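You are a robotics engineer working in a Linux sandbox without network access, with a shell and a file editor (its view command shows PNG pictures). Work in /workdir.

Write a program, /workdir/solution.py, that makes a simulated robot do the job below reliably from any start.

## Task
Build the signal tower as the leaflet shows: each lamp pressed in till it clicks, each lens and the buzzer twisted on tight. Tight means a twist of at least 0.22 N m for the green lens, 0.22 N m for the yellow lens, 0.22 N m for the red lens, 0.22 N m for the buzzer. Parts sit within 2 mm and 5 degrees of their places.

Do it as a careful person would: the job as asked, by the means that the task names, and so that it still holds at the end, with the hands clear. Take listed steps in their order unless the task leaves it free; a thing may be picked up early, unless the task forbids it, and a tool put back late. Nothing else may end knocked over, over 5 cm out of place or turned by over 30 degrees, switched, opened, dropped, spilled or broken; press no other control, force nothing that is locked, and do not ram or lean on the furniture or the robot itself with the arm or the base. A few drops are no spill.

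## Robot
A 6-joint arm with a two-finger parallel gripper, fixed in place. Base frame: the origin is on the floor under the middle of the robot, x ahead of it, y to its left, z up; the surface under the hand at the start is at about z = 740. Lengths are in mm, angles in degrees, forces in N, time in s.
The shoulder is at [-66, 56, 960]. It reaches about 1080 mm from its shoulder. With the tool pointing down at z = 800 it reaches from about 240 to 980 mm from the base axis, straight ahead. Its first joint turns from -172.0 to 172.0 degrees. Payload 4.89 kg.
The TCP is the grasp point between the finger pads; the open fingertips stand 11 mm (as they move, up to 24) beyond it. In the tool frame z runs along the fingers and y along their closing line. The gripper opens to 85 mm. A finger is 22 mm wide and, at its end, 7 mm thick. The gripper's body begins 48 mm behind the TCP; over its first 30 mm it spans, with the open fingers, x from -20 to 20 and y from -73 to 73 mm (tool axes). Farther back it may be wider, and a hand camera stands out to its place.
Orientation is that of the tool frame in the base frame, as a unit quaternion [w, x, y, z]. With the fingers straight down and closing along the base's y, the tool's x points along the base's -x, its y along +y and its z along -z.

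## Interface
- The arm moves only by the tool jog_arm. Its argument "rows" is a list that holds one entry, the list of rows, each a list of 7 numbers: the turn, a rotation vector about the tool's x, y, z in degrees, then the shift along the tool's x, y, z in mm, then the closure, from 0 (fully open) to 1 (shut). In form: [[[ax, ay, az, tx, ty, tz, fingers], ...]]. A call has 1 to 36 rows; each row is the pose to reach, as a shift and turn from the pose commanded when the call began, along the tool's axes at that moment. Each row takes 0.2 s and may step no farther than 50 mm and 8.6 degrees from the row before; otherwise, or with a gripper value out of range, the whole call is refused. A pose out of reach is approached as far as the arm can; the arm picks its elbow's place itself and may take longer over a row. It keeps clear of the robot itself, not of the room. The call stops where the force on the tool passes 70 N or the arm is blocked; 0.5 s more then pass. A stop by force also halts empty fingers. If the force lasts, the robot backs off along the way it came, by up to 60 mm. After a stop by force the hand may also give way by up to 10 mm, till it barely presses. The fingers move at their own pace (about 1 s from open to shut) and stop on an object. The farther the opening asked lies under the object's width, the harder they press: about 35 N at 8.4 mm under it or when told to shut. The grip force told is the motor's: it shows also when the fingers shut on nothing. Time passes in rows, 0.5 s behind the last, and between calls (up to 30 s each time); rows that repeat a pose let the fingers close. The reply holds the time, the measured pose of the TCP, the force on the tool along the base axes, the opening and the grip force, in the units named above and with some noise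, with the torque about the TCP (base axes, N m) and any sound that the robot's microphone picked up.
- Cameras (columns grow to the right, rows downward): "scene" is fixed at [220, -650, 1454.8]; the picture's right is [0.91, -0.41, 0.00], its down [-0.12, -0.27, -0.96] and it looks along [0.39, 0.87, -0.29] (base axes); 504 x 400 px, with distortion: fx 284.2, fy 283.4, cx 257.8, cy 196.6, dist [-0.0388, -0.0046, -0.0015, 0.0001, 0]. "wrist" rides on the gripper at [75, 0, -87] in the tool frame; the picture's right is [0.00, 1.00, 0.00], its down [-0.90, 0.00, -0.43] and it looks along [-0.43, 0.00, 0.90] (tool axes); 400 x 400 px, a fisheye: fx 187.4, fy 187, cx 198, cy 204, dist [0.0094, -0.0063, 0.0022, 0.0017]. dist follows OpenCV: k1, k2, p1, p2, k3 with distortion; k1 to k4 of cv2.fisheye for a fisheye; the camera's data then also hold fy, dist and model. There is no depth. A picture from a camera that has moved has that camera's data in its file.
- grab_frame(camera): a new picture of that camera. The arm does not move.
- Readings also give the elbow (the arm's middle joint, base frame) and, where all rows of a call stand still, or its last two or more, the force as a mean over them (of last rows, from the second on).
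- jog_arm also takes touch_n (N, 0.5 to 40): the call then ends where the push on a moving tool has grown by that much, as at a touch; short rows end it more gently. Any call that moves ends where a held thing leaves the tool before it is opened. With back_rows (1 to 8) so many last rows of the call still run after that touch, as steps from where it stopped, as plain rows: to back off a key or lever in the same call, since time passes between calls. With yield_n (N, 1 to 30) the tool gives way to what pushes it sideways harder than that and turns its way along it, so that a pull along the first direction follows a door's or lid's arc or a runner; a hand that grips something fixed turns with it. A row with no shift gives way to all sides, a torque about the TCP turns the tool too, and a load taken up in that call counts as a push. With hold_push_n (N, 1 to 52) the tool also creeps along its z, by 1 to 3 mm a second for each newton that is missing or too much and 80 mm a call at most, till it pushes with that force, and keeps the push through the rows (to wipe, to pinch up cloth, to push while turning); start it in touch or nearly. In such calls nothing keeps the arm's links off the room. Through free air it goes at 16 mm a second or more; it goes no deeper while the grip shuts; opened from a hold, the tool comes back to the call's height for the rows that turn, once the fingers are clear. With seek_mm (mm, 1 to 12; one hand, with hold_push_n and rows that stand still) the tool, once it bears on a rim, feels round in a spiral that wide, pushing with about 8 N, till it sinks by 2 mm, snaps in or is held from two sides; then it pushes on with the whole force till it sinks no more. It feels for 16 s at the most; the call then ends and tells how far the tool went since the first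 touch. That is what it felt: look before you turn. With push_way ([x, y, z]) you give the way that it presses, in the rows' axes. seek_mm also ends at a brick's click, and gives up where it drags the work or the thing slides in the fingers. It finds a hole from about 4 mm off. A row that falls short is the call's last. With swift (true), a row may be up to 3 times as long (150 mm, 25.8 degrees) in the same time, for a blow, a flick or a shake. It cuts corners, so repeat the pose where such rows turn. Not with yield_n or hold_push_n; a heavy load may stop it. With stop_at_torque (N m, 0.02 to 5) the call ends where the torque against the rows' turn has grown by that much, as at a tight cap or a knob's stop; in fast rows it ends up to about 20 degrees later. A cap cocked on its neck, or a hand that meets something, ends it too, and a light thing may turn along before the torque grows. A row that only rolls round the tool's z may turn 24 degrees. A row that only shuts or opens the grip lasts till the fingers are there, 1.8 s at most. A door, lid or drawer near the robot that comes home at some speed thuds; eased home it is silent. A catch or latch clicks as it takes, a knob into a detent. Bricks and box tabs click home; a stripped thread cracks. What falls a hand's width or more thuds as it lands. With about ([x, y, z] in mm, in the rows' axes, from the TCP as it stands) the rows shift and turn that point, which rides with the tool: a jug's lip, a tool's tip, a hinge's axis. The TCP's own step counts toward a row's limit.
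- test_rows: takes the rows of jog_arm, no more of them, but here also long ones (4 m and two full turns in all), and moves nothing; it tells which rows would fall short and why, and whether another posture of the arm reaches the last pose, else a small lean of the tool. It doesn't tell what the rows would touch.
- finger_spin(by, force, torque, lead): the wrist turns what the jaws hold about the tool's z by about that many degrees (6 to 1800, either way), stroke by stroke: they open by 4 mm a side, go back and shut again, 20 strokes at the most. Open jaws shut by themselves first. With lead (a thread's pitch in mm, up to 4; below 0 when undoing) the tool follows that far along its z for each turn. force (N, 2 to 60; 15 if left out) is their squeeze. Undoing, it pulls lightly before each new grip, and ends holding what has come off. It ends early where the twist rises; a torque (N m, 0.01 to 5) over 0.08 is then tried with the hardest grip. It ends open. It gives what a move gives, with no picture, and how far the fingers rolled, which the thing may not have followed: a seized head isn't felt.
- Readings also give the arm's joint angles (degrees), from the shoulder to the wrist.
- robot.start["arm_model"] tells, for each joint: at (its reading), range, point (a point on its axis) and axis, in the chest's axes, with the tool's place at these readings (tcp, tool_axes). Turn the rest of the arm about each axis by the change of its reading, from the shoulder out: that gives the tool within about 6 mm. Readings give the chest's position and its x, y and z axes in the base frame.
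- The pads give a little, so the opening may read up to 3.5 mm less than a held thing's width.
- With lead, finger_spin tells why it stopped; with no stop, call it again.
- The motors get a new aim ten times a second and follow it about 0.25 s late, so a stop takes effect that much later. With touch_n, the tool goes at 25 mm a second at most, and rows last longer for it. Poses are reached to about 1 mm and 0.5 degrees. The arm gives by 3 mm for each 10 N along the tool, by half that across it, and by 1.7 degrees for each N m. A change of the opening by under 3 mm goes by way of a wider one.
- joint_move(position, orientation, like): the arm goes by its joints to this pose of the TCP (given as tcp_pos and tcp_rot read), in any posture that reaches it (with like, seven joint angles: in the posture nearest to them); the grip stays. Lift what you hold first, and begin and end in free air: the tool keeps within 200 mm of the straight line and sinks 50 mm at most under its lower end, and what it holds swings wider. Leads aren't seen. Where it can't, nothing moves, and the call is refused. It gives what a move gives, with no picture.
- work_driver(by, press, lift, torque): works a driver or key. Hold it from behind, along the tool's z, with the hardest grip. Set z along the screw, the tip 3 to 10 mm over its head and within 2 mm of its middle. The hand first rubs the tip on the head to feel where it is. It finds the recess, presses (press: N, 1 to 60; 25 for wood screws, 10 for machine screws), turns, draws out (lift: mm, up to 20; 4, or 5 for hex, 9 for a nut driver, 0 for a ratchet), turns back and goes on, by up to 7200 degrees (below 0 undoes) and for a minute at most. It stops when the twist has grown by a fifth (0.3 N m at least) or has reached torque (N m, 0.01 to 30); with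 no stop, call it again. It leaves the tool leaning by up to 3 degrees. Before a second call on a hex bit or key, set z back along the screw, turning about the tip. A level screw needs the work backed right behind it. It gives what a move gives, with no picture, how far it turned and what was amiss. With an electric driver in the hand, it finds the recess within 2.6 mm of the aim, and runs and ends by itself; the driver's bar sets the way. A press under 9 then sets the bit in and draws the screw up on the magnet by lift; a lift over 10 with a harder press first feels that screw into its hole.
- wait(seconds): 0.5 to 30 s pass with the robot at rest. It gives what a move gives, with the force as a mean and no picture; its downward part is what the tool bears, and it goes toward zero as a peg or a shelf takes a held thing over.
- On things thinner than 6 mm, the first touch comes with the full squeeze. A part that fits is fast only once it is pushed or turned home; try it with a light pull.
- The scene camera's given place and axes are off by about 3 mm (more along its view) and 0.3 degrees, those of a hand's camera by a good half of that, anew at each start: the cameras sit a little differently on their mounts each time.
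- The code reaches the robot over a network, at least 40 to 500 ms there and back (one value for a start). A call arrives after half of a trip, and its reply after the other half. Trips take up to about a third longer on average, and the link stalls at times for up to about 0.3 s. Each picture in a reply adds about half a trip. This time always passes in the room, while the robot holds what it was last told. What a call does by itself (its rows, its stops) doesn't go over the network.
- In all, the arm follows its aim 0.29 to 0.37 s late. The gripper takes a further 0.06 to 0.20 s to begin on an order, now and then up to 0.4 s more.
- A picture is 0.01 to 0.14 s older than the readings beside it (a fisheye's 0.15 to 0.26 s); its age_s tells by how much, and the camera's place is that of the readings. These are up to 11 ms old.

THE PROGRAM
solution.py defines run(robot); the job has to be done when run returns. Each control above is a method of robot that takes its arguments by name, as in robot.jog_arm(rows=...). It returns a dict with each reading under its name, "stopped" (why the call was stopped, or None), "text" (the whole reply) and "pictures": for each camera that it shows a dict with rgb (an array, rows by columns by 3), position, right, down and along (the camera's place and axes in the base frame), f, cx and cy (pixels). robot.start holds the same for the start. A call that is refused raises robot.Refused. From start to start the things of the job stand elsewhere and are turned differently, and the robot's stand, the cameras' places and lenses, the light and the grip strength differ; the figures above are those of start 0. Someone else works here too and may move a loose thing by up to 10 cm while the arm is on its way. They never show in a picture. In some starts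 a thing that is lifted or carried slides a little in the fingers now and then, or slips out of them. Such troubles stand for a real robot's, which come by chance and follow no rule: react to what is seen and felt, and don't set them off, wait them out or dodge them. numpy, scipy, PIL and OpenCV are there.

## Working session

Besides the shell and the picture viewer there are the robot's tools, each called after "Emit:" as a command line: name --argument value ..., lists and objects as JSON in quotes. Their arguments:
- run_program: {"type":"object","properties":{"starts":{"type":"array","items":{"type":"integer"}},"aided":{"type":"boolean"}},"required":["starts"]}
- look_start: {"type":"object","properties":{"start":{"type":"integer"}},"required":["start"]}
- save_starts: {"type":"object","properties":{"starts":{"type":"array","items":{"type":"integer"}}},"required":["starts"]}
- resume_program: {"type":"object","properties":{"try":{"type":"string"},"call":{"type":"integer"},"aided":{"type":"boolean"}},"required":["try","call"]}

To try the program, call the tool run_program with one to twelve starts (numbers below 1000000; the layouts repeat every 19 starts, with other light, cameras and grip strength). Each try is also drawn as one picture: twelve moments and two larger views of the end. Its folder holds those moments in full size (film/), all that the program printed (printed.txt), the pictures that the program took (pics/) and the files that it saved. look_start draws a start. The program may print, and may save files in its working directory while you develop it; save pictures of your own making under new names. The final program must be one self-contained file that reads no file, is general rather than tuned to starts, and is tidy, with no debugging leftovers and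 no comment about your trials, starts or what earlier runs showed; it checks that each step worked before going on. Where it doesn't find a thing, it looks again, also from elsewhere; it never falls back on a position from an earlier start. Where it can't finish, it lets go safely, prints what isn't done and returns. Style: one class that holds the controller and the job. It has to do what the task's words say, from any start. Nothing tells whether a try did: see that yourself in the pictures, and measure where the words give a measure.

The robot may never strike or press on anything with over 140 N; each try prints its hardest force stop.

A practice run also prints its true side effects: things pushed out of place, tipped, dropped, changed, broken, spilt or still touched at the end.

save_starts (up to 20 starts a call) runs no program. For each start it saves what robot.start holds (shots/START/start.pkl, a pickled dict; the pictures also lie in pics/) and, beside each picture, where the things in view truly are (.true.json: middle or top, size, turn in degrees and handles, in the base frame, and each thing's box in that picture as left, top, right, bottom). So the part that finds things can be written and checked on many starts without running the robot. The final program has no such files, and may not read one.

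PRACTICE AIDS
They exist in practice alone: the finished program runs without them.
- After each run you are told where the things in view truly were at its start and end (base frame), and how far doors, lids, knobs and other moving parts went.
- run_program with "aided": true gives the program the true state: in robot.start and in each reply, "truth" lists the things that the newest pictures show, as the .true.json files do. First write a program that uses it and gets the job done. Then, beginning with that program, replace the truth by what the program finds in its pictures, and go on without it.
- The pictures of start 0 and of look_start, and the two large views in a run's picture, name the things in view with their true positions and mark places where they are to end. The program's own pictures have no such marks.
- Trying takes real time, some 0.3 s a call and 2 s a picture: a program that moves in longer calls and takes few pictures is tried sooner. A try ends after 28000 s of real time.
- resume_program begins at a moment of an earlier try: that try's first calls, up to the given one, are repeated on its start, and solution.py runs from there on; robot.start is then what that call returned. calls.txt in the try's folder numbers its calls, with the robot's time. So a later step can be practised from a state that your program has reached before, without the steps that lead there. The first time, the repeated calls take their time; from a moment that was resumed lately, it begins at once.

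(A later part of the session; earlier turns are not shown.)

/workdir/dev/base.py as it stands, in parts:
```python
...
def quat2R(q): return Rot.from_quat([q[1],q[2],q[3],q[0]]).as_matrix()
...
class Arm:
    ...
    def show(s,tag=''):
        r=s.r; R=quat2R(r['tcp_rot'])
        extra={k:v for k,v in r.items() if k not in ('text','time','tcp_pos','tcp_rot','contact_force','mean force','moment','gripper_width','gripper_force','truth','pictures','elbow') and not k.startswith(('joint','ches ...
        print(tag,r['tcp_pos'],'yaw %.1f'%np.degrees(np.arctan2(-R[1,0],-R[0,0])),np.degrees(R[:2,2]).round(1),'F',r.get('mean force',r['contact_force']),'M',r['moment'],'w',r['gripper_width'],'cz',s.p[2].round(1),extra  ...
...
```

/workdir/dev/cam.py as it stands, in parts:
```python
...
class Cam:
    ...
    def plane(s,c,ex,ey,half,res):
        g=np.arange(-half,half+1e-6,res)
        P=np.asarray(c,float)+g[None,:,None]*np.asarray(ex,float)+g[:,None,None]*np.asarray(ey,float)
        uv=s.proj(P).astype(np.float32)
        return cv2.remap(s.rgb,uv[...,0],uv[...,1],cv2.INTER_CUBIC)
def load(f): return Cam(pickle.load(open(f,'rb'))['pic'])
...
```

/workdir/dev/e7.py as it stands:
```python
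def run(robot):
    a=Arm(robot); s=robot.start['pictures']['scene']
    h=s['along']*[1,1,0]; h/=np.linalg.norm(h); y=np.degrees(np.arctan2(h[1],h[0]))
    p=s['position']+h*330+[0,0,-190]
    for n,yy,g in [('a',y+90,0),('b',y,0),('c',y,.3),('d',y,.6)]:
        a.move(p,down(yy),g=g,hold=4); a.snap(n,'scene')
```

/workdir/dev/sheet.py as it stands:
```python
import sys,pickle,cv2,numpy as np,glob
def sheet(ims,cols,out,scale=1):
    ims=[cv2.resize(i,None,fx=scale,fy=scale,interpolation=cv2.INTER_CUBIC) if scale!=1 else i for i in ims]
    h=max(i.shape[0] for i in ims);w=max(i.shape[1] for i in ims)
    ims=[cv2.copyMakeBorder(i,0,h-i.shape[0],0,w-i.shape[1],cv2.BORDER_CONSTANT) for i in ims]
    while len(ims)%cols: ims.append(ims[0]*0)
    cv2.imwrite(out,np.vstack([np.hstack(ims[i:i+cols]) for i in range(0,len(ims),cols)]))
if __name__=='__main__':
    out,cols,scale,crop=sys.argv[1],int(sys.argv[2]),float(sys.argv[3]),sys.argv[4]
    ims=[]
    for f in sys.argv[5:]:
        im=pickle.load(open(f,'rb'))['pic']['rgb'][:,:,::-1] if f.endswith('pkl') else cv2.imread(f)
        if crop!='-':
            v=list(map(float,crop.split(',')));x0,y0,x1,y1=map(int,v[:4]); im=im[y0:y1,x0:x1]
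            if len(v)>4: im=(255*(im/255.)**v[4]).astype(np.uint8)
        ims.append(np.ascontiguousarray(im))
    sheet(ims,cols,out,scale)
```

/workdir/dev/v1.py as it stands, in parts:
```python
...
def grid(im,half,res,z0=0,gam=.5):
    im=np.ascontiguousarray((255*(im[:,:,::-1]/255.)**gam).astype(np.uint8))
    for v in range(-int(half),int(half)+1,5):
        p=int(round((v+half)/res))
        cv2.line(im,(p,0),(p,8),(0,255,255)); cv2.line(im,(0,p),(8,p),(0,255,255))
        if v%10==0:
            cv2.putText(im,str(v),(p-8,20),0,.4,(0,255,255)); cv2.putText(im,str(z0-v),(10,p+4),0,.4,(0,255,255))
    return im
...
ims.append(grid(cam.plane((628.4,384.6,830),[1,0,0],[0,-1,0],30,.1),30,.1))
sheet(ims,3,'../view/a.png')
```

View /workdir/view/a.png

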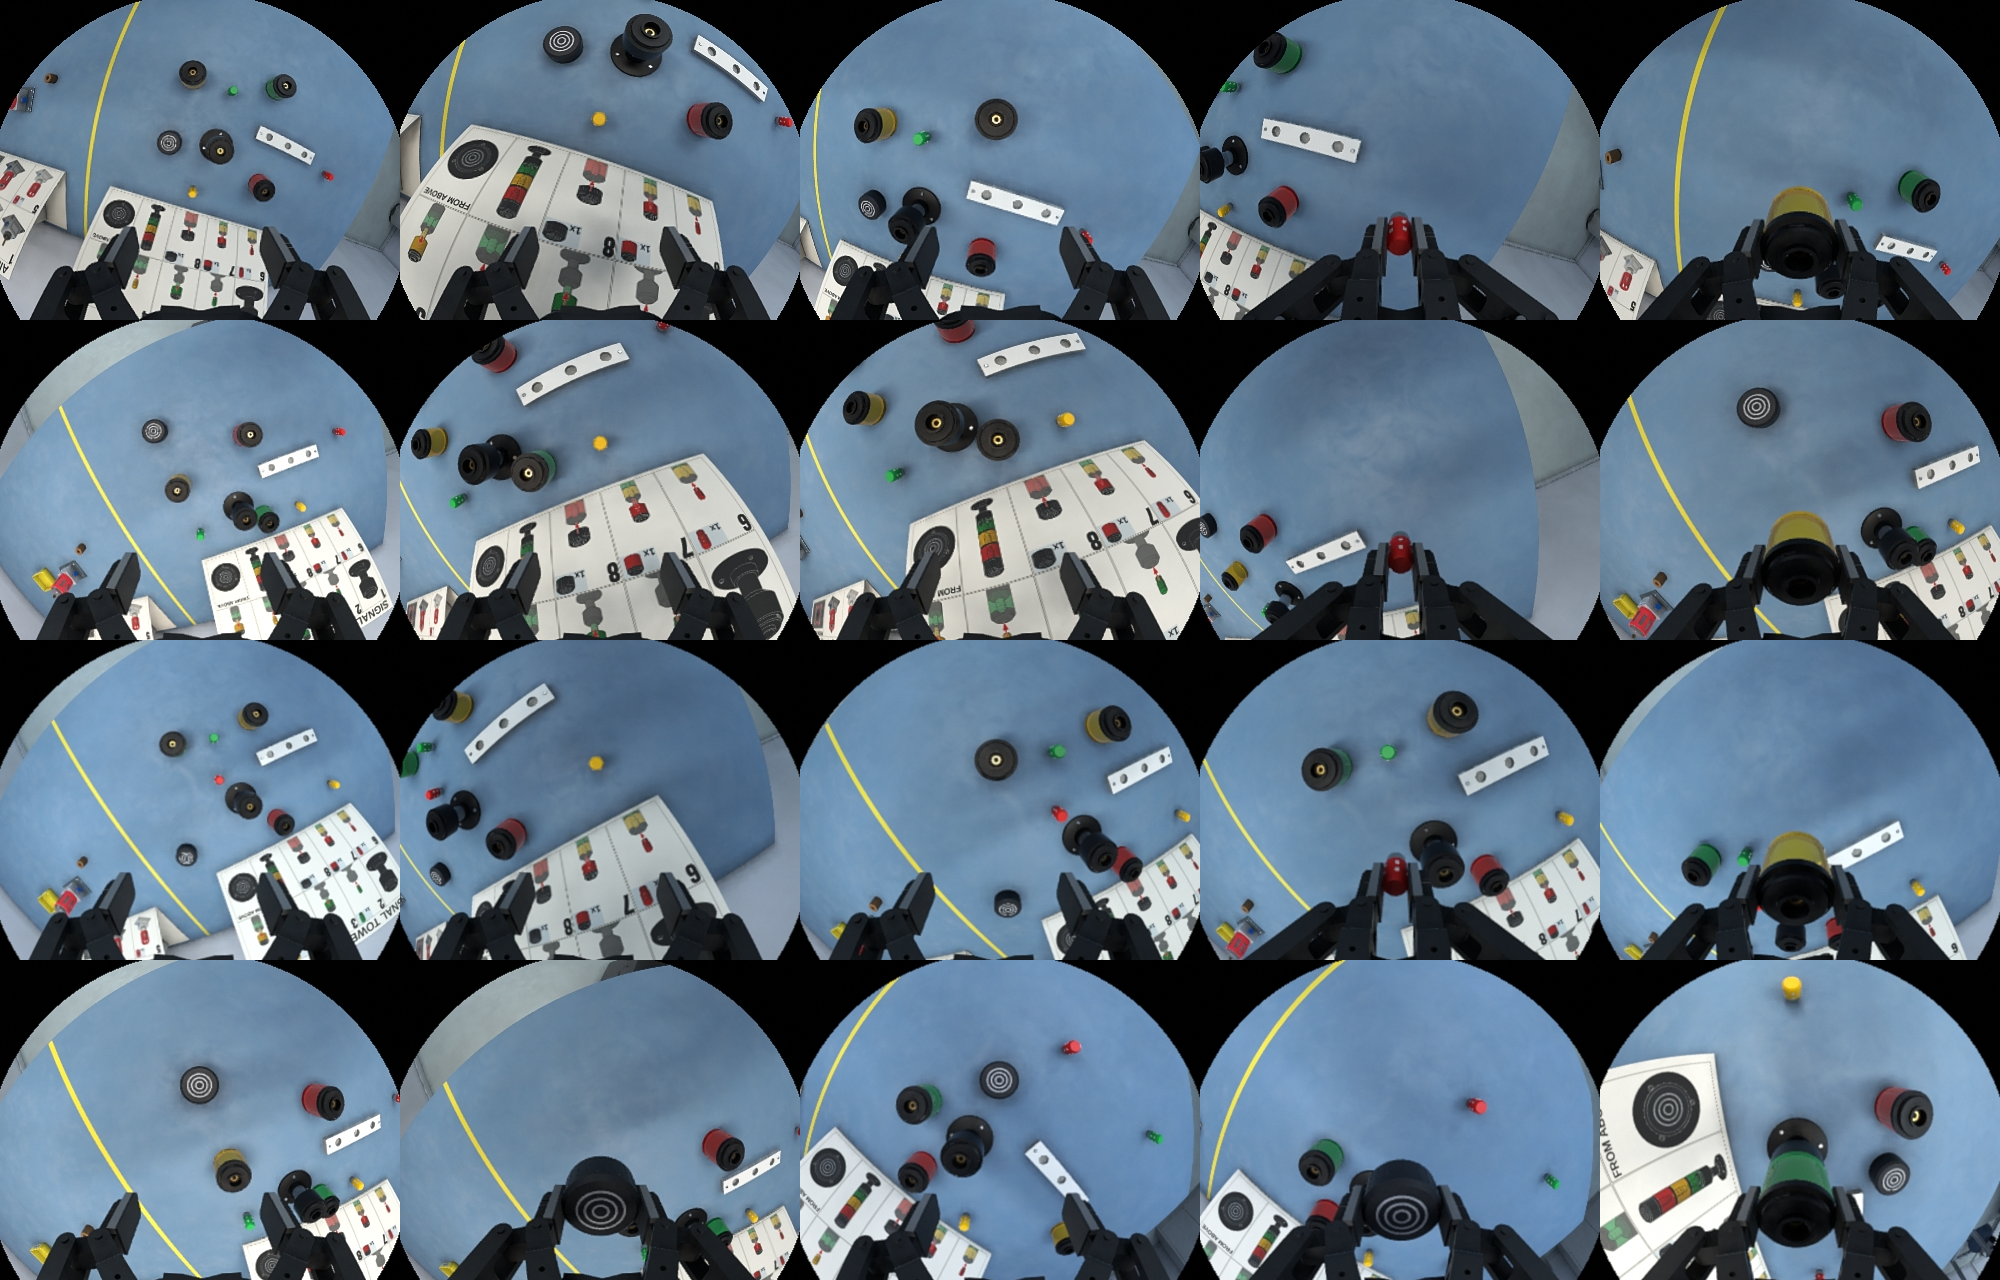

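Emit:
run_program --starts '[2]' --aided true

```text
start 2: the program ran to its end; ended at 14 s after 8 calls; force stops 0; side effects: none; picture: runs/009_start2/film.png
truly, at the start (base frame, mm): green lamp middle [454.0, 428.0, 758.0], turned 39.0 degrees; green lens middle [627.0, 289.0, 769.0], turned 161.0 degrees; yellow lamp middle [603.0, 211.0, 758.0], turned -106.0 degrees; yellow lens middle [630.0, 474.0, 769.0], turned 76.0 degrees; red lamp middle [630.0, 645.0, 758.0], turned -157.0 degrees; red lens middle [507.0, 352.0, 769.0], turned 179.0 degrees; buzzer middle [517.0, 435.0, 754.0], turned 6.0 degrees; dirty element middle [558.0, -55.0, 754.0], turned 90.0 degrees; baffle nut middle [618.0, -175.0, 831.0], turned -90.0 degrees; filter bowl middle [618.0, -175.0, 826.0], turned -90.0 degrees; signal tower leaflet middle [811.0, 457.0, 873.0], turned -95.0 degrees
truly, at the end (base frame, mm): green lamp middle [454.0, 428.0, 758.0], turned 39.0 degrees; green lens middle [627.0, 289.0, 769.0], turned 161.0 degrees; yellow lamp middle [603.0, 211.0, 758.0], turned -106.0 degrees; yellow lens middle [630.0, 474.0, 769.0], turned 76.0 degrees; red lamp middle [630.0, 645.0, 758.0], turned -157.0 degrees; red lens middle [507.0, 352.0, 769.0], turned 179.0 degrees; buzzer middle [517.0, 435.0, 754.0], turned 6.0 degrees
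```

```bash
cd /workdir/dev; cat > v2.py <<'EOF'
from cam import *
from sheet import sheet
from base import quat2R
ims=[]
for n,ax in [('a',0),('b',1),('c',1),('d',1)]:
    d=pickle.load(open(f'../runs/009_start2/x_{n}.pkl','rb')); c=Cam(d['pic']); R=quat2R(d['r']['tcp_rot']); p=np.array(d['r']['tcp_pos'])
    im=c.plane(p-R[:,2]*90,R[:,ax],R[:,2],130,.5); im=np.ascontiguousarray((255*(im[:,:,::-1]/255.)**.5).astype(np.uint8))
    for v in range(-120,121,20):
        q=int((v+130)*2); cv2.putText(im,str(v),(q-12,14),0,.35,(0,0,255)); cv2.putText(im,str(v-90),(0,q+4),0,.35,(0,0,255))
        for u in range(-120,121,20): cv2.circle(im,(q,int((u+130)*2)),1,(0,0,255),-1)
    ims.append(im)
sheet(ims,2,'../view/a.png')
EOF
python3 v2.py
```

```text
(no output)
```

View /workdir/view/a.png

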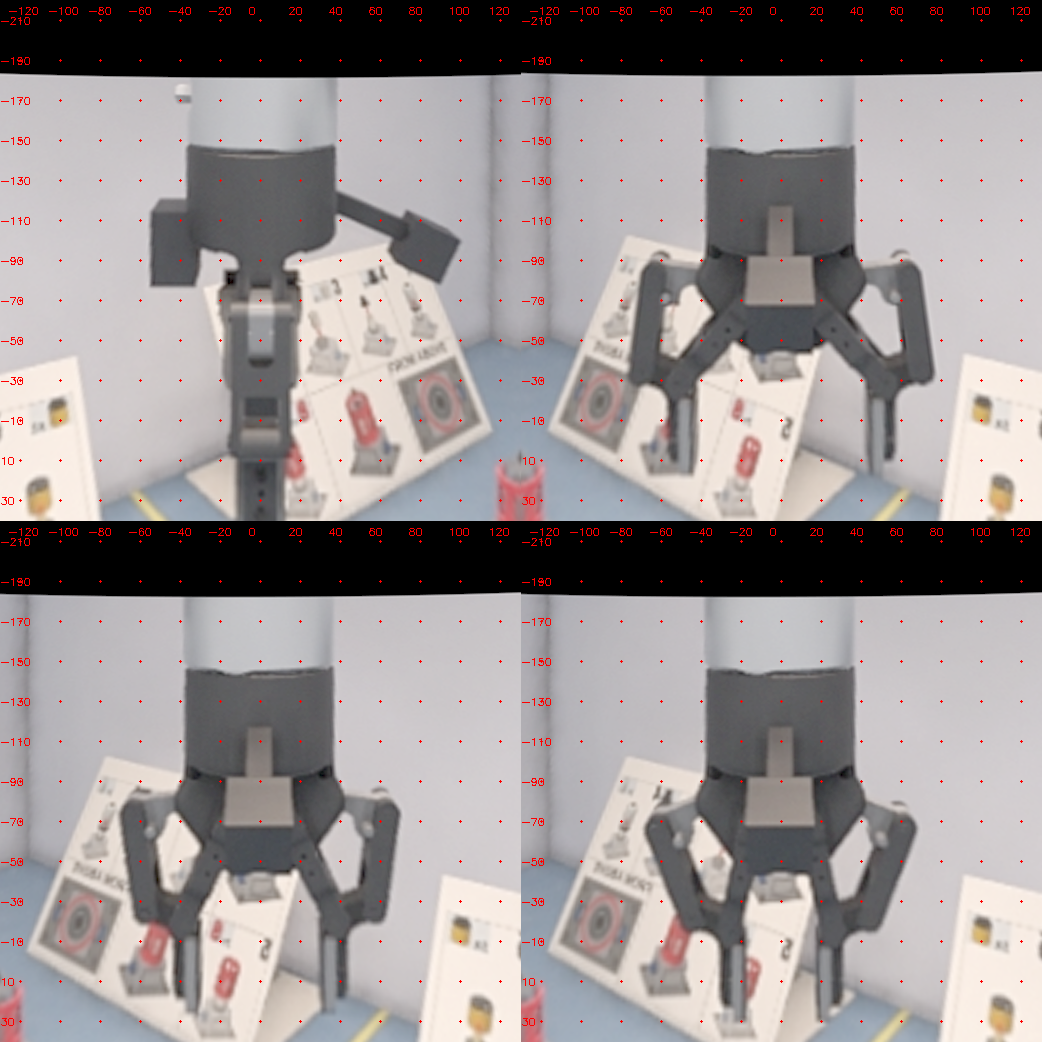

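```bash
cd /workdir; cat > dev/p1_vision.py <<'EOF'
"""Builds the signal tower: green, yellow and red lamp, each under its lens, then the buzzer.

Lengths are in mm, angles in degrees, forces in N and torques in N m.
"""
from types import SimpleNamespace

import cv2
import numpy as np
from scipy import ndimage, optimize
from scipy.spatial.transform import Rotation

TABLE = 740.0
UP = np.array([0.0, 0.0, 1.0])
FLAT = np.array([1.0, 1.0, 0.0])
CAMERA = np.array([75.0, 0.0, -87.0])
FULL_OPENING = 85.0

STEPS = ("green lamp", "green lens", "yellow lamp", "yellow lens", "red lamp", "red lens", "buzzer")
COLOURS = ("green", "yellow", "red", "dark")

# Each part is a stack of convex sections round its axis: (look, [(height, radius), ...]).
# "own" stands for the part's colour, "any" for metal and markings.
SHAPES = {
    "lamp": [("any", [(0, 7.5), (12, 7.5)]),
             ("own", [(12, 8.8), (34, 8.8), (37, 7)])],
    "lens": [("any", [(-0.1, 23)]),
             ("own", [(0, 25), (41, 25)]),
             ("dark", [(41, 25), (48, 25)]),
             ("dark", [(48, 20.5), (55, 20.5)]),
             ("any", [(55, 10.5), (58, 10.5)])],
    "buzzer": [("dark", [(0, 25), (25, 25), (28, 22.5)]),
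               ("any", [(28.1, 17)])],
    "base": [("dark", [(0, 35), (5, 35)]),
             ("dark", [(5, 15), (14, 15)]),
             ("any", [(14, 12.5), (44, 12.5)]),
             ("dark", [(44, 21), (48, 25), (75, 25)]),
             ("dark", [(75, 20.5), (82, 20.5)]),
             ("any", [(82, 10.5), (85, 10.5)])],
}
HEIGHT = {"lamp": 37.0, "lens": 58.0, "buzzer": 28.0, "base": 85.0}
RADIUS = {"lamp": 9.0, "lens": 25.0, "buzzer": 25.0, "base": 25.0}
WAIST = {"lamp": 24.5, "lens": 26.0, "buzzer": 14.0, "base": 60.0}  # height of the body's middle
GOOD_MATCH = 0.7


# ---------------------------------------------------------------- geometry

def unit(v):
    return v / (np.linalg.norm(v, axis=-1, keepdims=True) + 1e-12)


def heading(angle):
    return np.array([np.cos(np.radians(angle)), np.sin(np.radians(angle)), 0.0])


def angle_of(v):
    return float(np.degrees(np.arctan2(v[1], v[0])))


def turn(vector):
    return Rotation.from_rotvec(vector, degrees=True).as_matrix()


def turn_between(a, b):
    """Rotation vector from orientation a to b, in a's axes."""
    return Rotation.from_matrix(a.T @ b).as_rotvec(degrees=True)


def tool_axes(yaw, lean=0.0):
    """Fingers down, the camera facing along yaw; a positive lean points the fingers that way."""
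    return np.column_stack([-heading(yaw), heading(yaw + 90), -UP]) @ turn([0, -lean, 0])


def at_height(point, z):
    return np.array([point[0], point[1], z])


def make_part(name, middle, axis=UP):
    """A part with the middle of its body at a point; the axis runs from its foot to its top."""
    kind = name.split()[-1]
    return SimpleNamespace(name=name, kind=kind, colour=name.split()[0], middle=middle, axis=axis,
                           foot=middle - WAIST[kind] * axis)


def on_table(name, place, axis=UP):
    """A part that stands, lies or stands on its head on the table."""
    kind = name.split()[-1]
    height = {1: WAIST[kind], 0: RADIUS[kind], -1: HEIGHT[kind] - WAIST[kind]}[round(axis[2])]
    return make_part(name, at_height(place, TABLE + height), axis)


def circles(part, profile, count=20):
    """Points on the circles (height, radius) round a part's axis."""
    across = unit(np.cross(part.axis, UP if abs(part.axis[2]) < 0.6 else heading(0)))
    angles = np.linspace(0, 2 * np.pi, count, endpoint=False)[:, None]
    ring = np.cos(angles) * across + np.sin(angles) * np.cross(part.axis, across)
    return np.concatenate([part.foot + height * part.axis + radius * ring for height, radius in profile])


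def fingertip(opening):
    """How far the fingertips stand beyond the TCP; they swing on links of 57 mm."""
    return np.sqrt(57 ** 2 - (opening / 2 - 6) ** 2) - 33


def block(front, back):
    """Points that fill the space between two rectangles (z, x from, x to, y from, y to)."""
    def spread(a, b):
        return np.linspace(a, b, int(np.max(np.abs(np.subtract(b, a))) / 12) + 2)
    return np.array([(x, y, z) for z, x0, x1, y0, y1 in spread(front, back)
                     for x in spread(x0, x1) for y in spread(y0, y1)])


def gripper_blocks(opening):
    """Fingers, their links and the palm, in the tool frame."""
    half, tip = opening / 2, fingertip(opening)
    side = [block((tip, -11, 11, half, half + 12), (tip - 40, -14, 14, half, half + 16)),
            block((tip - 40, -19, 19, half, half + 34), (-92, -20, 20, 0, 64 + opening / 12))]
    return side + [b * [1, -1, 1] for b in side] + [block((-48, -20, 20, -42, 42), (-92, -20, 20, -42, 42))]


# ---------------------------------------------------------------- pictures

def ramp(x, low, high):
    return np.clip((x - low) / (high - low), 0, 1)


def project(view, points):
    """Pixels at which points of the base frame show."""
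    local = (points - view.position) @ view.axes.T
    k = view.dist
    off_axis = np.hypot(local[..., 0], local[..., 1]) + 1e-9
    angle = np.arctan2(off_axis, local[..., 2])
    if view.fisheye:
        radius = angle * np.polyval([k[3], k[2], k[1], k[0], 1], angle ** 2)
    else:
        slope = np.tan(np.minimum(angle, 1.05))
        radius = np.where(angle < 1.05, slope * np.polyval([k[1], k[0], 1], slope ** 2), 9)
    return local[..., :2] * (radius / off_axis)[..., None] * view.focal + view.centre


def sample(view, image, points):
    """An image's values where a grid of points shows in it."""
    pixels = project(view, points).astype(np.float32)
    return cv2.remap(image, pixels[..., 0], pixels[..., 1], cv2.INTER_LINEAR)


def make_view(picture, shift=0.0, hidden=()):
    """A picture with its camera and, for each pixel, how well it fits the table and each of COLOURS."""
    view = SimpleNamespace(
        position=np.array(picture["position"]) + shift, dist=picture.get("dist", np.zeros(5)),
        axes=np.array([picture["right"], picture["down"], picture["along"]]),
        focal=np.array([picture["f"], picture.get("fy", picture["f"])]),
        centre=np.array([picture["cx"], picture["cy"]]), fisheye=picture.get("model") == "fisheye")
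    rgb = cv2.GaussianBlur(np.asarray(picture["rgb"], np.float32), (0, 0), 0.5)
    valid = np.ones(rgb.shape[:2], np.uint8)
    if view.fisheye:
        rows, columns = np.indices(valid.shape)
        valid[np.hypot(columns - view.centre[0], rows - view.centre[1]) > 1.1 * view.focal[0]] = 0
    for points in hidden:
        cv2.fillConvexPoly(valid, cv2.convexHull(project(view, points).round().astype(np.int32)), 0)
    view.valid = cv2.erode(valid, np.ones((7, 7), np.uint8)).astype(np.float32)

    # The blue table top is the reference for brightness and colour cast.
    hue, saturation, value = cv2.split(cv2.cvtColor(rgb, cv2.COLOR_RGB2HSV))
    blue = (abs(hue - 212) < 20) & (saturation > 0.3) & (value > 70)
    if blue.sum() > 2000:
        rgb = rgb * np.float32([100, 135, 175]) / np.median(rgb[blue], axis=0)
    r, g, b = cv2.split(rgb)
    scale = rgb.max(axis=2) + 25
    green = ramp((g - np.maximum(r, 0.5 * r + 0.55 * b)) / scale, 0.06, 0.22)
    yellow = ramp((np.minimum(r, g) - b) / scale, 0.05, 0.25) * (1 - green)
    red = ramp((r - np.maximum(1.3 * g, b)) / scale, 0.03, 0.2) * (1 - yellow)
    plain = np.clip(1 - green - yellow - red, 0, 1)
    view.table = plain * ramp((b - r) / scale, 0.17, 0.27) * ramp(b, 55, 85)
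    dark = plain * (1 - ramp(b - r, 22, 50)) * (1 - ramp(b, 100, 140))
    view.colours = np.dstack([green, yellow, red, dark])
    view.rgb = rgb
    return view


def paint(view, part, pixels, seen, canvas):
    """Draws a part over a canvas of pixels; also gives each pixel's distance from its outline."""
    level = (view.position - part.foot) @ part.axis
    outside = np.full(len(pixels), np.inf)
    far_to_near = sorted(SHAPES[part.kind], key=lambda s: -abs(np.clip(level, s[1][0][0], s[1][-1][0]) - level))
    for look, profile in far_to_near:
        corners = cv2.convexHull(project(view, circles(part, profile)).astype(np.float32))[:, 0]
        normals = unit(np.roll(corners, -1, axis=0) - corners)[:, ::-1] * np.float32([1, -1])
        distance = (normals @ pixels.T - (normals * corners).sum(axis=1)[:, None]).max(axis=0)
        cover = 0.5 - 0.5 * np.tanh(distance)[:, None]
        if look == "any":
            colour = seen
        else:
            colour = np.eye(4, dtype=np.float32)[COLOURS.index(part.colour if look == "own" else look)]
        canvas = canvas + cover * (colour - canvas)
        outside = np.minimum(outside, distance)
    return canvas, outside


def bounds(view, part, margin):
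    pixels = project(view, circles(part, [ring for _, profile in SHAPES[part.kind] for ring in profile], 12))
    margin = 2 + margin * view.focal[0] / np.linalg.norm(part.middle - view.position)
    return (pixels.min(axis=0) - margin).astype(int), (pixels.max(axis=0) + margin).astype(int) + 2


def cut_patch(view, part, others):
    """The pixels round a part, with what the other parts put behind it and in front of it."""
    low, high = np.maximum(bounds(view, part, 10), 0)
    rows, columns = np.nonzero(view.valid[low[1]:high[1], low[0]:high[0]])
    pixels = np.column_stack([columns + low[0], rows + low[1]])
    seen = view.colours[pixels[:, 1], pixels[:, 0]]
    pixels = pixels.astype(np.float32)
    behind, keep = np.zeros_like(seen), np.ones(len(seen), bool)
    for other in sorted(others, key=lambda o: -np.linalg.norm(o.middle - view.position)):
        other_low, other_high = bounds(view, other, 0)
        if len(seen) and (other_low < high).all() and (other_high > low).all():
            behind, outside = paint(view, other, pixels, seen, behind)
            if np.linalg.norm(other.middle - view.position) < np.linalg.norm(part.middle - view.position):
                keep &= outside > 1
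    return SimpleNamespace(view=view, pixels=pixels[keep], seen=seen[keep], behind=behind[keep])


def cut_patches(views, part, others):
    return [patch for patch in (cut_patch(view, part, others) for view in views) if len(patch.pixels)]


def compare(part, patches):
    """Differences between the drawn part and the pictures, and a match of at most 1."""
    differences, wrong, expected = [np.zeros(1)], 3.0, 3.0
    for patch in patches:
        drawn, outside = paint(patch.view, part, patch.pixels, patch.seen, patch.behind)
        difference = drawn - patch.seen
        differences.append(difference.ravel())
        wrong += (difference[outside < 3] ** 2).sum()
        expected += ((drawn - patch.behind) ** 2).sum()
    return np.concatenate(differences), 1 - wrong / expected


def slid_on_table(part, change):
    return make_part(part.name, part.middle + change * FLAT, turn(4 * change[2] * UP) @ part.axis)


def fit(part, views, others, moved=slid_on_table):
    """Moves a part, by the three freedoms of `moved`, till its drawing agrees with the pictures."""
    patches = cut_patches(views, part, others)
    for _ in range(16):
        difference = compare(part, patches)[0]
        slopes = np.array([compare(moved(part, 0.2 * e), patches)[0] - difference for e in np.eye(3)]) / 0.2
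        step = np.clip(-np.linalg.solve(slopes @ slopes.T + 0.05 * np.eye(3), slopes @ difference), -4, 4)
        part = moved(part, step)
        if np.abs(step).max() < 0.03:
            break
    part.match = compare(part, cut_patches(views, part, others))[1]
    return part


def table_grid(centre, half, cell):
    steps = np.arange(-half, half + 1, cell)
    x, y = np.meshgrid(centre[0] + steps, centre[1] + steps, indexing="ij")
    return np.dstack([x, y, np.full(x.shape, TABLE)])


def solid_places(views, grid, height, channels, radius):
    """Middles of the patches, at a height over the table, that show the given colours in every view."""
    points = grid + height * UP
    agreed, count = np.ones(grid.shape[:2], bool), 0
    for view in views:
        valid = sample(view, view.valid, points) > 0.5
        agreed &= ~valid | (sample(view, view.colours[..., channels].sum(axis=2), points) > 0.3)
        count = count + valid
    agreed = ndimage.binary_fill_holes(agreed & (count >= min(2, len(views))))
    cell = grid[1, 0, 0] - grid[0, 0, 0]
    depth = ndimage.gaussian_filter(ndimage.distance_transform_edt(agreed) * cell, 0.7)
    peaks = (depth >= radius) & (depth == ndimage.maximum_filter(depth, 7))
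    labels, number = ndimage.label(peaks, np.ones((3, 3)))
    return [grid[labels == label].mean(axis=0) for label in range(1, number + 1)]


def guesses(name, views, grid, fallen):
    """Poses in which a part might be."""
    kind = name.split()[-1]
    channels = [COLOURS.index(name.split()[0])] if " " in name else []
    channels += [] if kind == "lamp" else [COLOURS.index("dark")]
    height = {"lamp": 10 if fallen else 24, "lens": 25, "buzzer": 14, "base": 60}[kind]
    axes = [-UP] + [heading(angle) for angle in range(0, 360, 30)] if fallen else [UP]
    places = solid_places(views, grid, height, channels, 0.35 * RADIUS[kind])
    return [on_table(name, place, axis) for place in places for axis in axes]


def overlap(a, b):
    return np.linalg.norm((a.middle - b.middle)[:2]) < 0.75 * (RADIUS[a.kind] + RADIUS[b.kind])


def has_table_round(part, views):
    """Tells a real part from its print on the leaflet."""
    ring = circles(on_table(part.name, part.middle), [(0, RADIUS[part.kind] + 18)])[None]
    return np.max([sample(view, view.table * view.valid, ring) for view in views], axis=0).mean() > 0.35


def best_fit(candidates, views, others):
    """The candidate pose that, once fitted, explains the pictures best."""
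    candidates = [c for c in candidates if has_table_round(c, views) and not any(overlap(c, o) for o in others)]
    candidates.sort(key=lambda c: -compare(c, cut_patches(views, c, others))[1])
    fits = [fit(c, views, others) for c in candidates[:3]]
    fits = [f for f in fits if not any(overlap(f, o) for o in others)]
    return max(fits, key=lambda f: f.match, default=None)


def find_parts(names, views, grid, known):
    """The named parts that the views show on the table, the plainest ones first."""
    upright = {name: guesses(name, views, grid, False) for name in names}
    first = [best_fit(upright[name], views, known) for name in names]
    found = {}
    for part in sorted(filter(None, first), key=lambda p: -p.match):
        if part.match > GOOD_MATCH and not any(overlap(part, other) for other in found.values()):
            found[part.name] = part
    for name in sorted(names, key=lambda n: n not in found):
        others = known + [part for part in found.values() if part.name != name]
        part = best_fit([found.pop(name)] if name in found else upright[name], views, others)
        if name != "base" and (part is None or part.match < 0.85):
            fallen = best_fit(guesses(name, views, grid, True), views, others)
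            part = max(filter(None, [part, fallen]), key=lambda p: p.match, default=None)
        if part and part.match > GOOD_MATCH:
            found[name] = part
    return found
EOF
cat > dev/t1.py <<'EOF'
import sys,pickle,time,glob
from p1_vision import *
from base import quat2R
from sheet import sheet
def V(f):
    d=pickle.load(open(f,'rb')); p=np.array(d['r']['tcp_pos']); R=quat2R(d['r']['tcp_rot'])
    v=make_view(d['pic'],hidden=[p+b@R.T for b in gripper_blocks(d['r']['gripper_width'])]); v.truth={t['name']:np.array(t['centre']) for t in d['truth']}; v.R=R
    return v
def cls(v):
    im=v.colours@np.array([[0,255,0],[0,255,255],[0,0,255],[0,0,0.]])+v.table[...,None]*[255,150,100]+np.clip(1-v.colours.sum(2)-v.table,0,1)[...,None]*255
    return np.clip(im*(.6+.4*v.valid[...,None])+60*(1-v.valid[...,None]),0,255).astype(np.uint8)
if __name__=='__main__':
  ims=[]
  for s in (34,19,20,22):
    vs=[V(f'../runs/008_start{s}/x_survey{i}.pkl') for i in (0,1)]; T={**vs[0].truth,**vs[1].truth}
    t=time.time(); f=find_parts(STEPS+('base',),vs,table_grid(vs[0].position,560,3),[]); print(s,round(time.time()-t,1))
    for n,p in f.items():
        out=[n,round(p.match,2),p.axis[2],(p.middle-T.get(n,0))[:2].round(1)]
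        if n!='base':
            v=V(f'../runs/008_start{s}/x_top_{n.replace(" ","_")}.pkl'); q=fit(p,[v],[o for o in f.values() if o is not p]); out+=[round(q.match,2),(q.middle-T[n])[:2].round(1)]
        print('  ',*out)
    ims+=[cls(vs[0])[:300],cls(V(f'../runs/008_start{s}/x_top_green_lens.pkl'))[:300]]
  sheet(ims,4,'../view/a.png')
  for y in (0,90,-90):
    v=V(f'../runs/004_start2/x_top{y}_150.pkl'); q=fit(on_table('base',[626,386]),[v],[]); print(q.middle.round(2),q.match)
EOF
cd dev; python3 t1.py
```

```text
34 3.7
   green lamp 0.94 1.0 [0.7 1.9] 0.96 [0.8 1.7]
   green lens 0.9 1.0 [-0.2 -0.6] 0.99 [0.1 1.1]
   yellow lamp 0.82 1.0 [0.5 2. ] 0.76 [1.1 0.3]
   yellow lens 0.8 1.0 [ 2.1 -0.4] 0.98 [0.3 1.3]
   red lamp 0.82 1.0 [-0.5  2.3] 0.82 [0.6 1.4]
   red lens 0.83 1.0 [-0.9  3. ] 0.99 [0.3 0.9]
   buzzer 0.96 1.0 [1.5 1.8] 0.99 [0.4 0.5]
   base 0.97 1.0 [ 235.6 -675.6]
19 3.3
   green lamp 0.94 1.0 [2.5 1.5] 0.95 [1.3 2. ]
   green lens 0.93 1.0 [2.  1.5] 0.97 [1.5 1.9]
   yellow lamp 0.88 1.0 [2.2 1.5] 0.82 [1.2 2.2]
   yellow lens 0.83 1.0 [0.6 0.9] 0.99 [1.2 2.3]
   red lamp 0.82 1.0 [2.  2.8] 0.87 [1.7 2.7]
   red lens 0.77 1.0 [1.  2.9] 0.99 [0.5 3. ]
   buzzer 0.96 1.0 [0.5 2.3] 0.99 [1.  2.2]
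   base 0.96 1.0 [366.1 678.7]
20 3.7
   green lamp 0.92 1.0 [ 0.2 -0.3] 0.94 [0.4 0.9]
   green lens 0.94 1.0 [1.6 0.3] 0.99 [0.9 1.3]
   yellow lamp 0.8 1.0 [2.1 0. ] 0.79 [1.6 1.7]
   red lamp 0.8 1.0 [ 0.  -0.8] 0.89 [-0.6  2.4]
   red lens 0.82 1.0 [2.  0.3] 0.89 [ 0.6 -0.8]
   buzzer 0.98 1.0 [ 1.8 -0.7] 0.98 [1.5 0.3]
   base 0.97 1.0 [679.  534.5]
   yellow lens 0.78 1.0 [2.  1.1] 0.77 [1.8 1.4]
22 3.3
   green lamp 0.93 1.0 [ 3.3 -2.4] 0.95 [ 2.8 -1.9]
   green lens 0.93 1.0 [ 3.  -0.8] 0.99 [ 3.3 -1.4]
   yellow lamp 0.81 1.0 [ 2.  -2.6] 0.82 [ 2.7 -2.4]
   yellow lens 0.79 1.0 [ 3.5 -0.1] 0.99 [ 2.7 -1.5]
   red lamp 0.76 1.0 [ 3.  -1.7] 0.86 [ 2.8 -1.6]
   red lens 0.83 1.0 [ 2.4 -2.6] 0.99 [ 3.3 -1.6]
   buzzer 0.93 1.0 [ 2.7 -2. ] 0.99 [ 2.7 -1.9]
   base 0.97 1.0 [417.6 625.4]
[628.96 383.99 800.  ] 0.99133295
[628.89 386.9  800.  ] 0.99016076
[626.18 383.98 800.  ] 0.9950205
```

View /workdir/view/a.png

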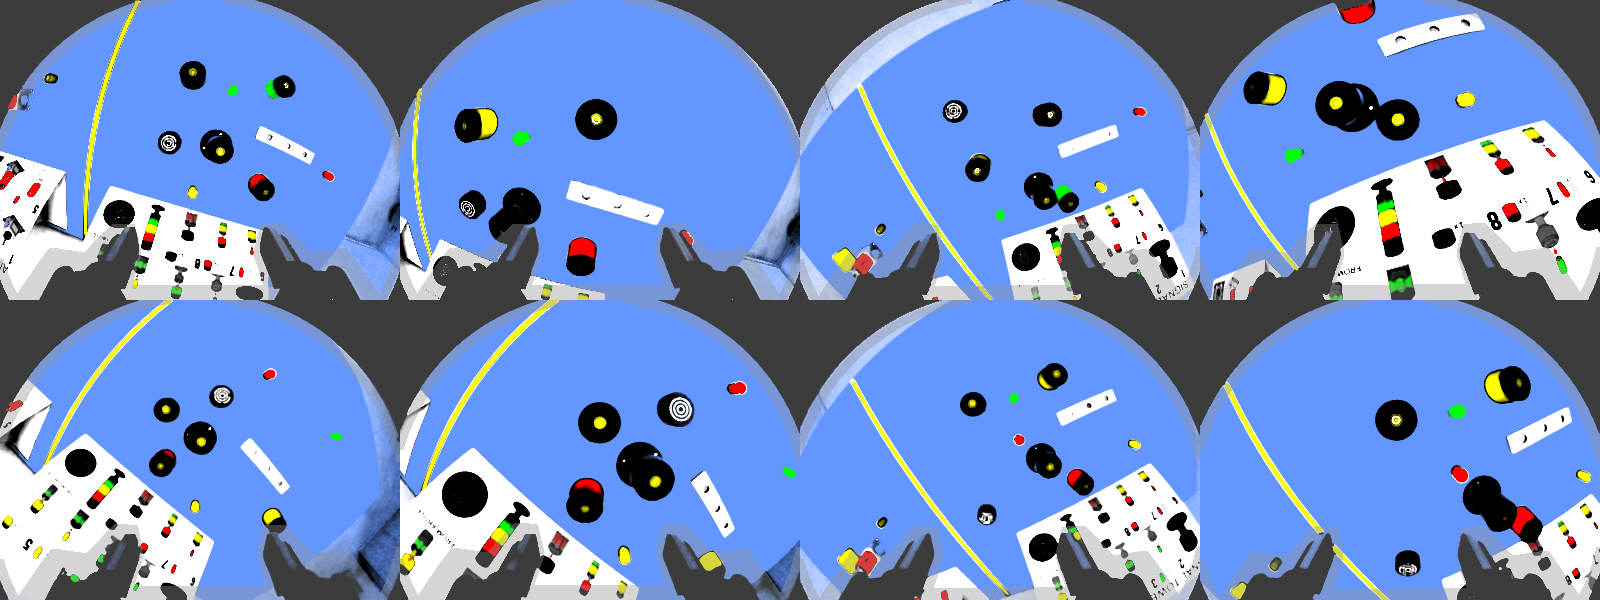

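```bash
cd /workdir; python3 - <<'EOF'
s=open('dev/p1_vision.py').read()
s=s.replace("""    plain = np.clip(1 - green - yellow - red, 0, 1)
""","""    tint = g - 0.533 * r - 0.467 * b  # nought for the table and for all greys
    green, yellow, red = with_edges(green, tint), with_edges(yellow, tint), with_edges(red, -tint)
    plain = np.clip(1 - 2 * (green + yellow + red), 0, 1)
""")
s=s.replace('''def make_view(''','''def with_edges(core, tint):
    """Adds to a colour's plain pixels its share in the mixed ones round them."""
    level = cv2.dilate(core * tint, np.ones((5, 5), np.uint8))
    return np.maximum(core, ramp(level, 6, 12) * ramp(tint / np.maximum(level, 1), 0.25, 0.75))


def make_view(''')
open('dev/p1_vision.py','w').write(s)
EOF
cd dev; python3 t1.py | grep -v 'green\|buzz\|base' | head -15
```

```text
34 2.5
   yellow lamp 0.84 1.0 [0.5 2. ] 0.78 [1.1 0.3]
   yellow lens 0.82 1.0 [ 1.8 -0.3] 0.98 [0.3 1.3]
   red lamp 0.91 1.0 [-1.   2.4] 0.87 [0.6 1.4]
   red lens 0.91 1.0 [-0.6  2.6] 0.99 [0.3 0.9]
19 2.3
   yellow lamp 0.9 1.0 [2.2 1.4] 0.83 [1.2 2.2]
   yellow lens 0.86 1.0 [1.  1.1] 0.99 [1.2 2.3]
   red lamp 0.91 1.0 [2.1 2.8] 0.92 [1.7 2.7]
   red lens 0.78 1.0 [1.  2.9] 0.99 [0.5 3. ]
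20 3.1
   yellow lamp 0.82 1.0 [2. 0.] 0.82 [1.6 1.7]
   red lamp 0.9 1.0 [ 0.1 -0.7] 0.97 [-0.6  2.1]
   red lens 0.9 1.0 [2.7 0.2] 0.91 [ 1.  -0.7]
   yellow lens 0.81 1.0 [2.2 1.6] 0.83 [1.7 1.5]
```

```bash
cd /workdir/dev; cat > t2.py <<'EOF'
from t1 import *
def show(part,v,others=(),sc=None):
    pa=cut_patch(v,part,others); dr,o=paint(v,part,pa.pixels,pa.seen,pa.behind); px=pa.pixels.astype(int)
    lo,hi=px.min(0),px.max(0)+1; C=np.array([[0,255,0],[0,255,255],[0,0,255],[255,80,80.]])
    ims=[np.clip(v.rgb[lo[1]:hi[1],lo[0]:hi[0],::-1],0,255)]
    for x in (pa.seen,dr):
        im=np.full_like(ims[0],60); im[px[:,1]-lo[1],px[:,0]-lo[0]]=np.clip(x@C,0,255); ims.append(im)
    return np.hstack([cv2.resize(i.astype(np.uint8),(180,180),interpolation=cv2.INTER_NEAREST) for i in ims])
if __name__=='__main__':
  ims=[]
  for s,f,n in [(34,'top_yellow_lamp','yellow lamp'),(19,'survey0','red lens'),(19,'survey1','red lens'),(34,'survey1','yellow lens')]:
    v=V(f'../runs/008_start{s}/x_{f}.pkl'); p=fit(on_table(n,v.truth[n]),[v],[]); ims.append(show(p,v)); print(p.match)
    u=project(v,p.middle).round().astype(int)
    if 'lamp' in n: print(v.rgb[u[1],u[0]+3:u[0]+12].round().tolist())
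    if f=='survey1': print(v.rgb[u[1],u[0]-14:u[0]+14:2].round().tolist())
  sheet(ims,2,'../view/a.png')
EOF
python3 t2.py
```

```text
0.7840835
[[227.0, 190.0, 54.0], [224.0, 189.0, 61.0], [204.0, 176.0, 69.0], [147.0, 132.0, 63.0], [115.0, 119.0, 98.0], [92.0, 109.0, 124.0], [82.0, 108.0, 138.0], [82.0, 111.0, 144.0], [84.0, 113.0, 147.0]]
0.8150116
0.84789747
[[54.0, 56.0, 59.0], [54.0, 56.0, 59.0], [25.0, 25.0, 25.0], [60.0, 60.0, 46.0], [146.0, 145.0, 113.0], [126.0, 122.0, 85.0], [169.0, 171.0, 152.0], [58.0, 60.0, 58.0], [63.0, 65.0, 67.0], [63.0, 66.0, 69.0], [41.0, 43.0, 47.0], [53.0, 51.0, 60.0], [89.0, 77.0, 94.0], [76.0, 69.0, 87.0]]
0.84507453
[[34.0, 42.0, 53.0], [35.0, 37.0, 41.0], [22.0, 22.0, 25.0], [10.0, 6.0, 4.0], [113.0, 105.0, 88.0], [52.0, 46.0, 36.0], [30.0, 30.0, 30.0], [45.0, 47.0, 51.0], [25.0, 27.0, 30.0], [26.0, 28.0, 29.0], [25.0, 25.0, 19.0], [92.0, 92.0, 65.0], [96.0, 95.0, 58.0], [100.0, 96.0, 54.0]]
```

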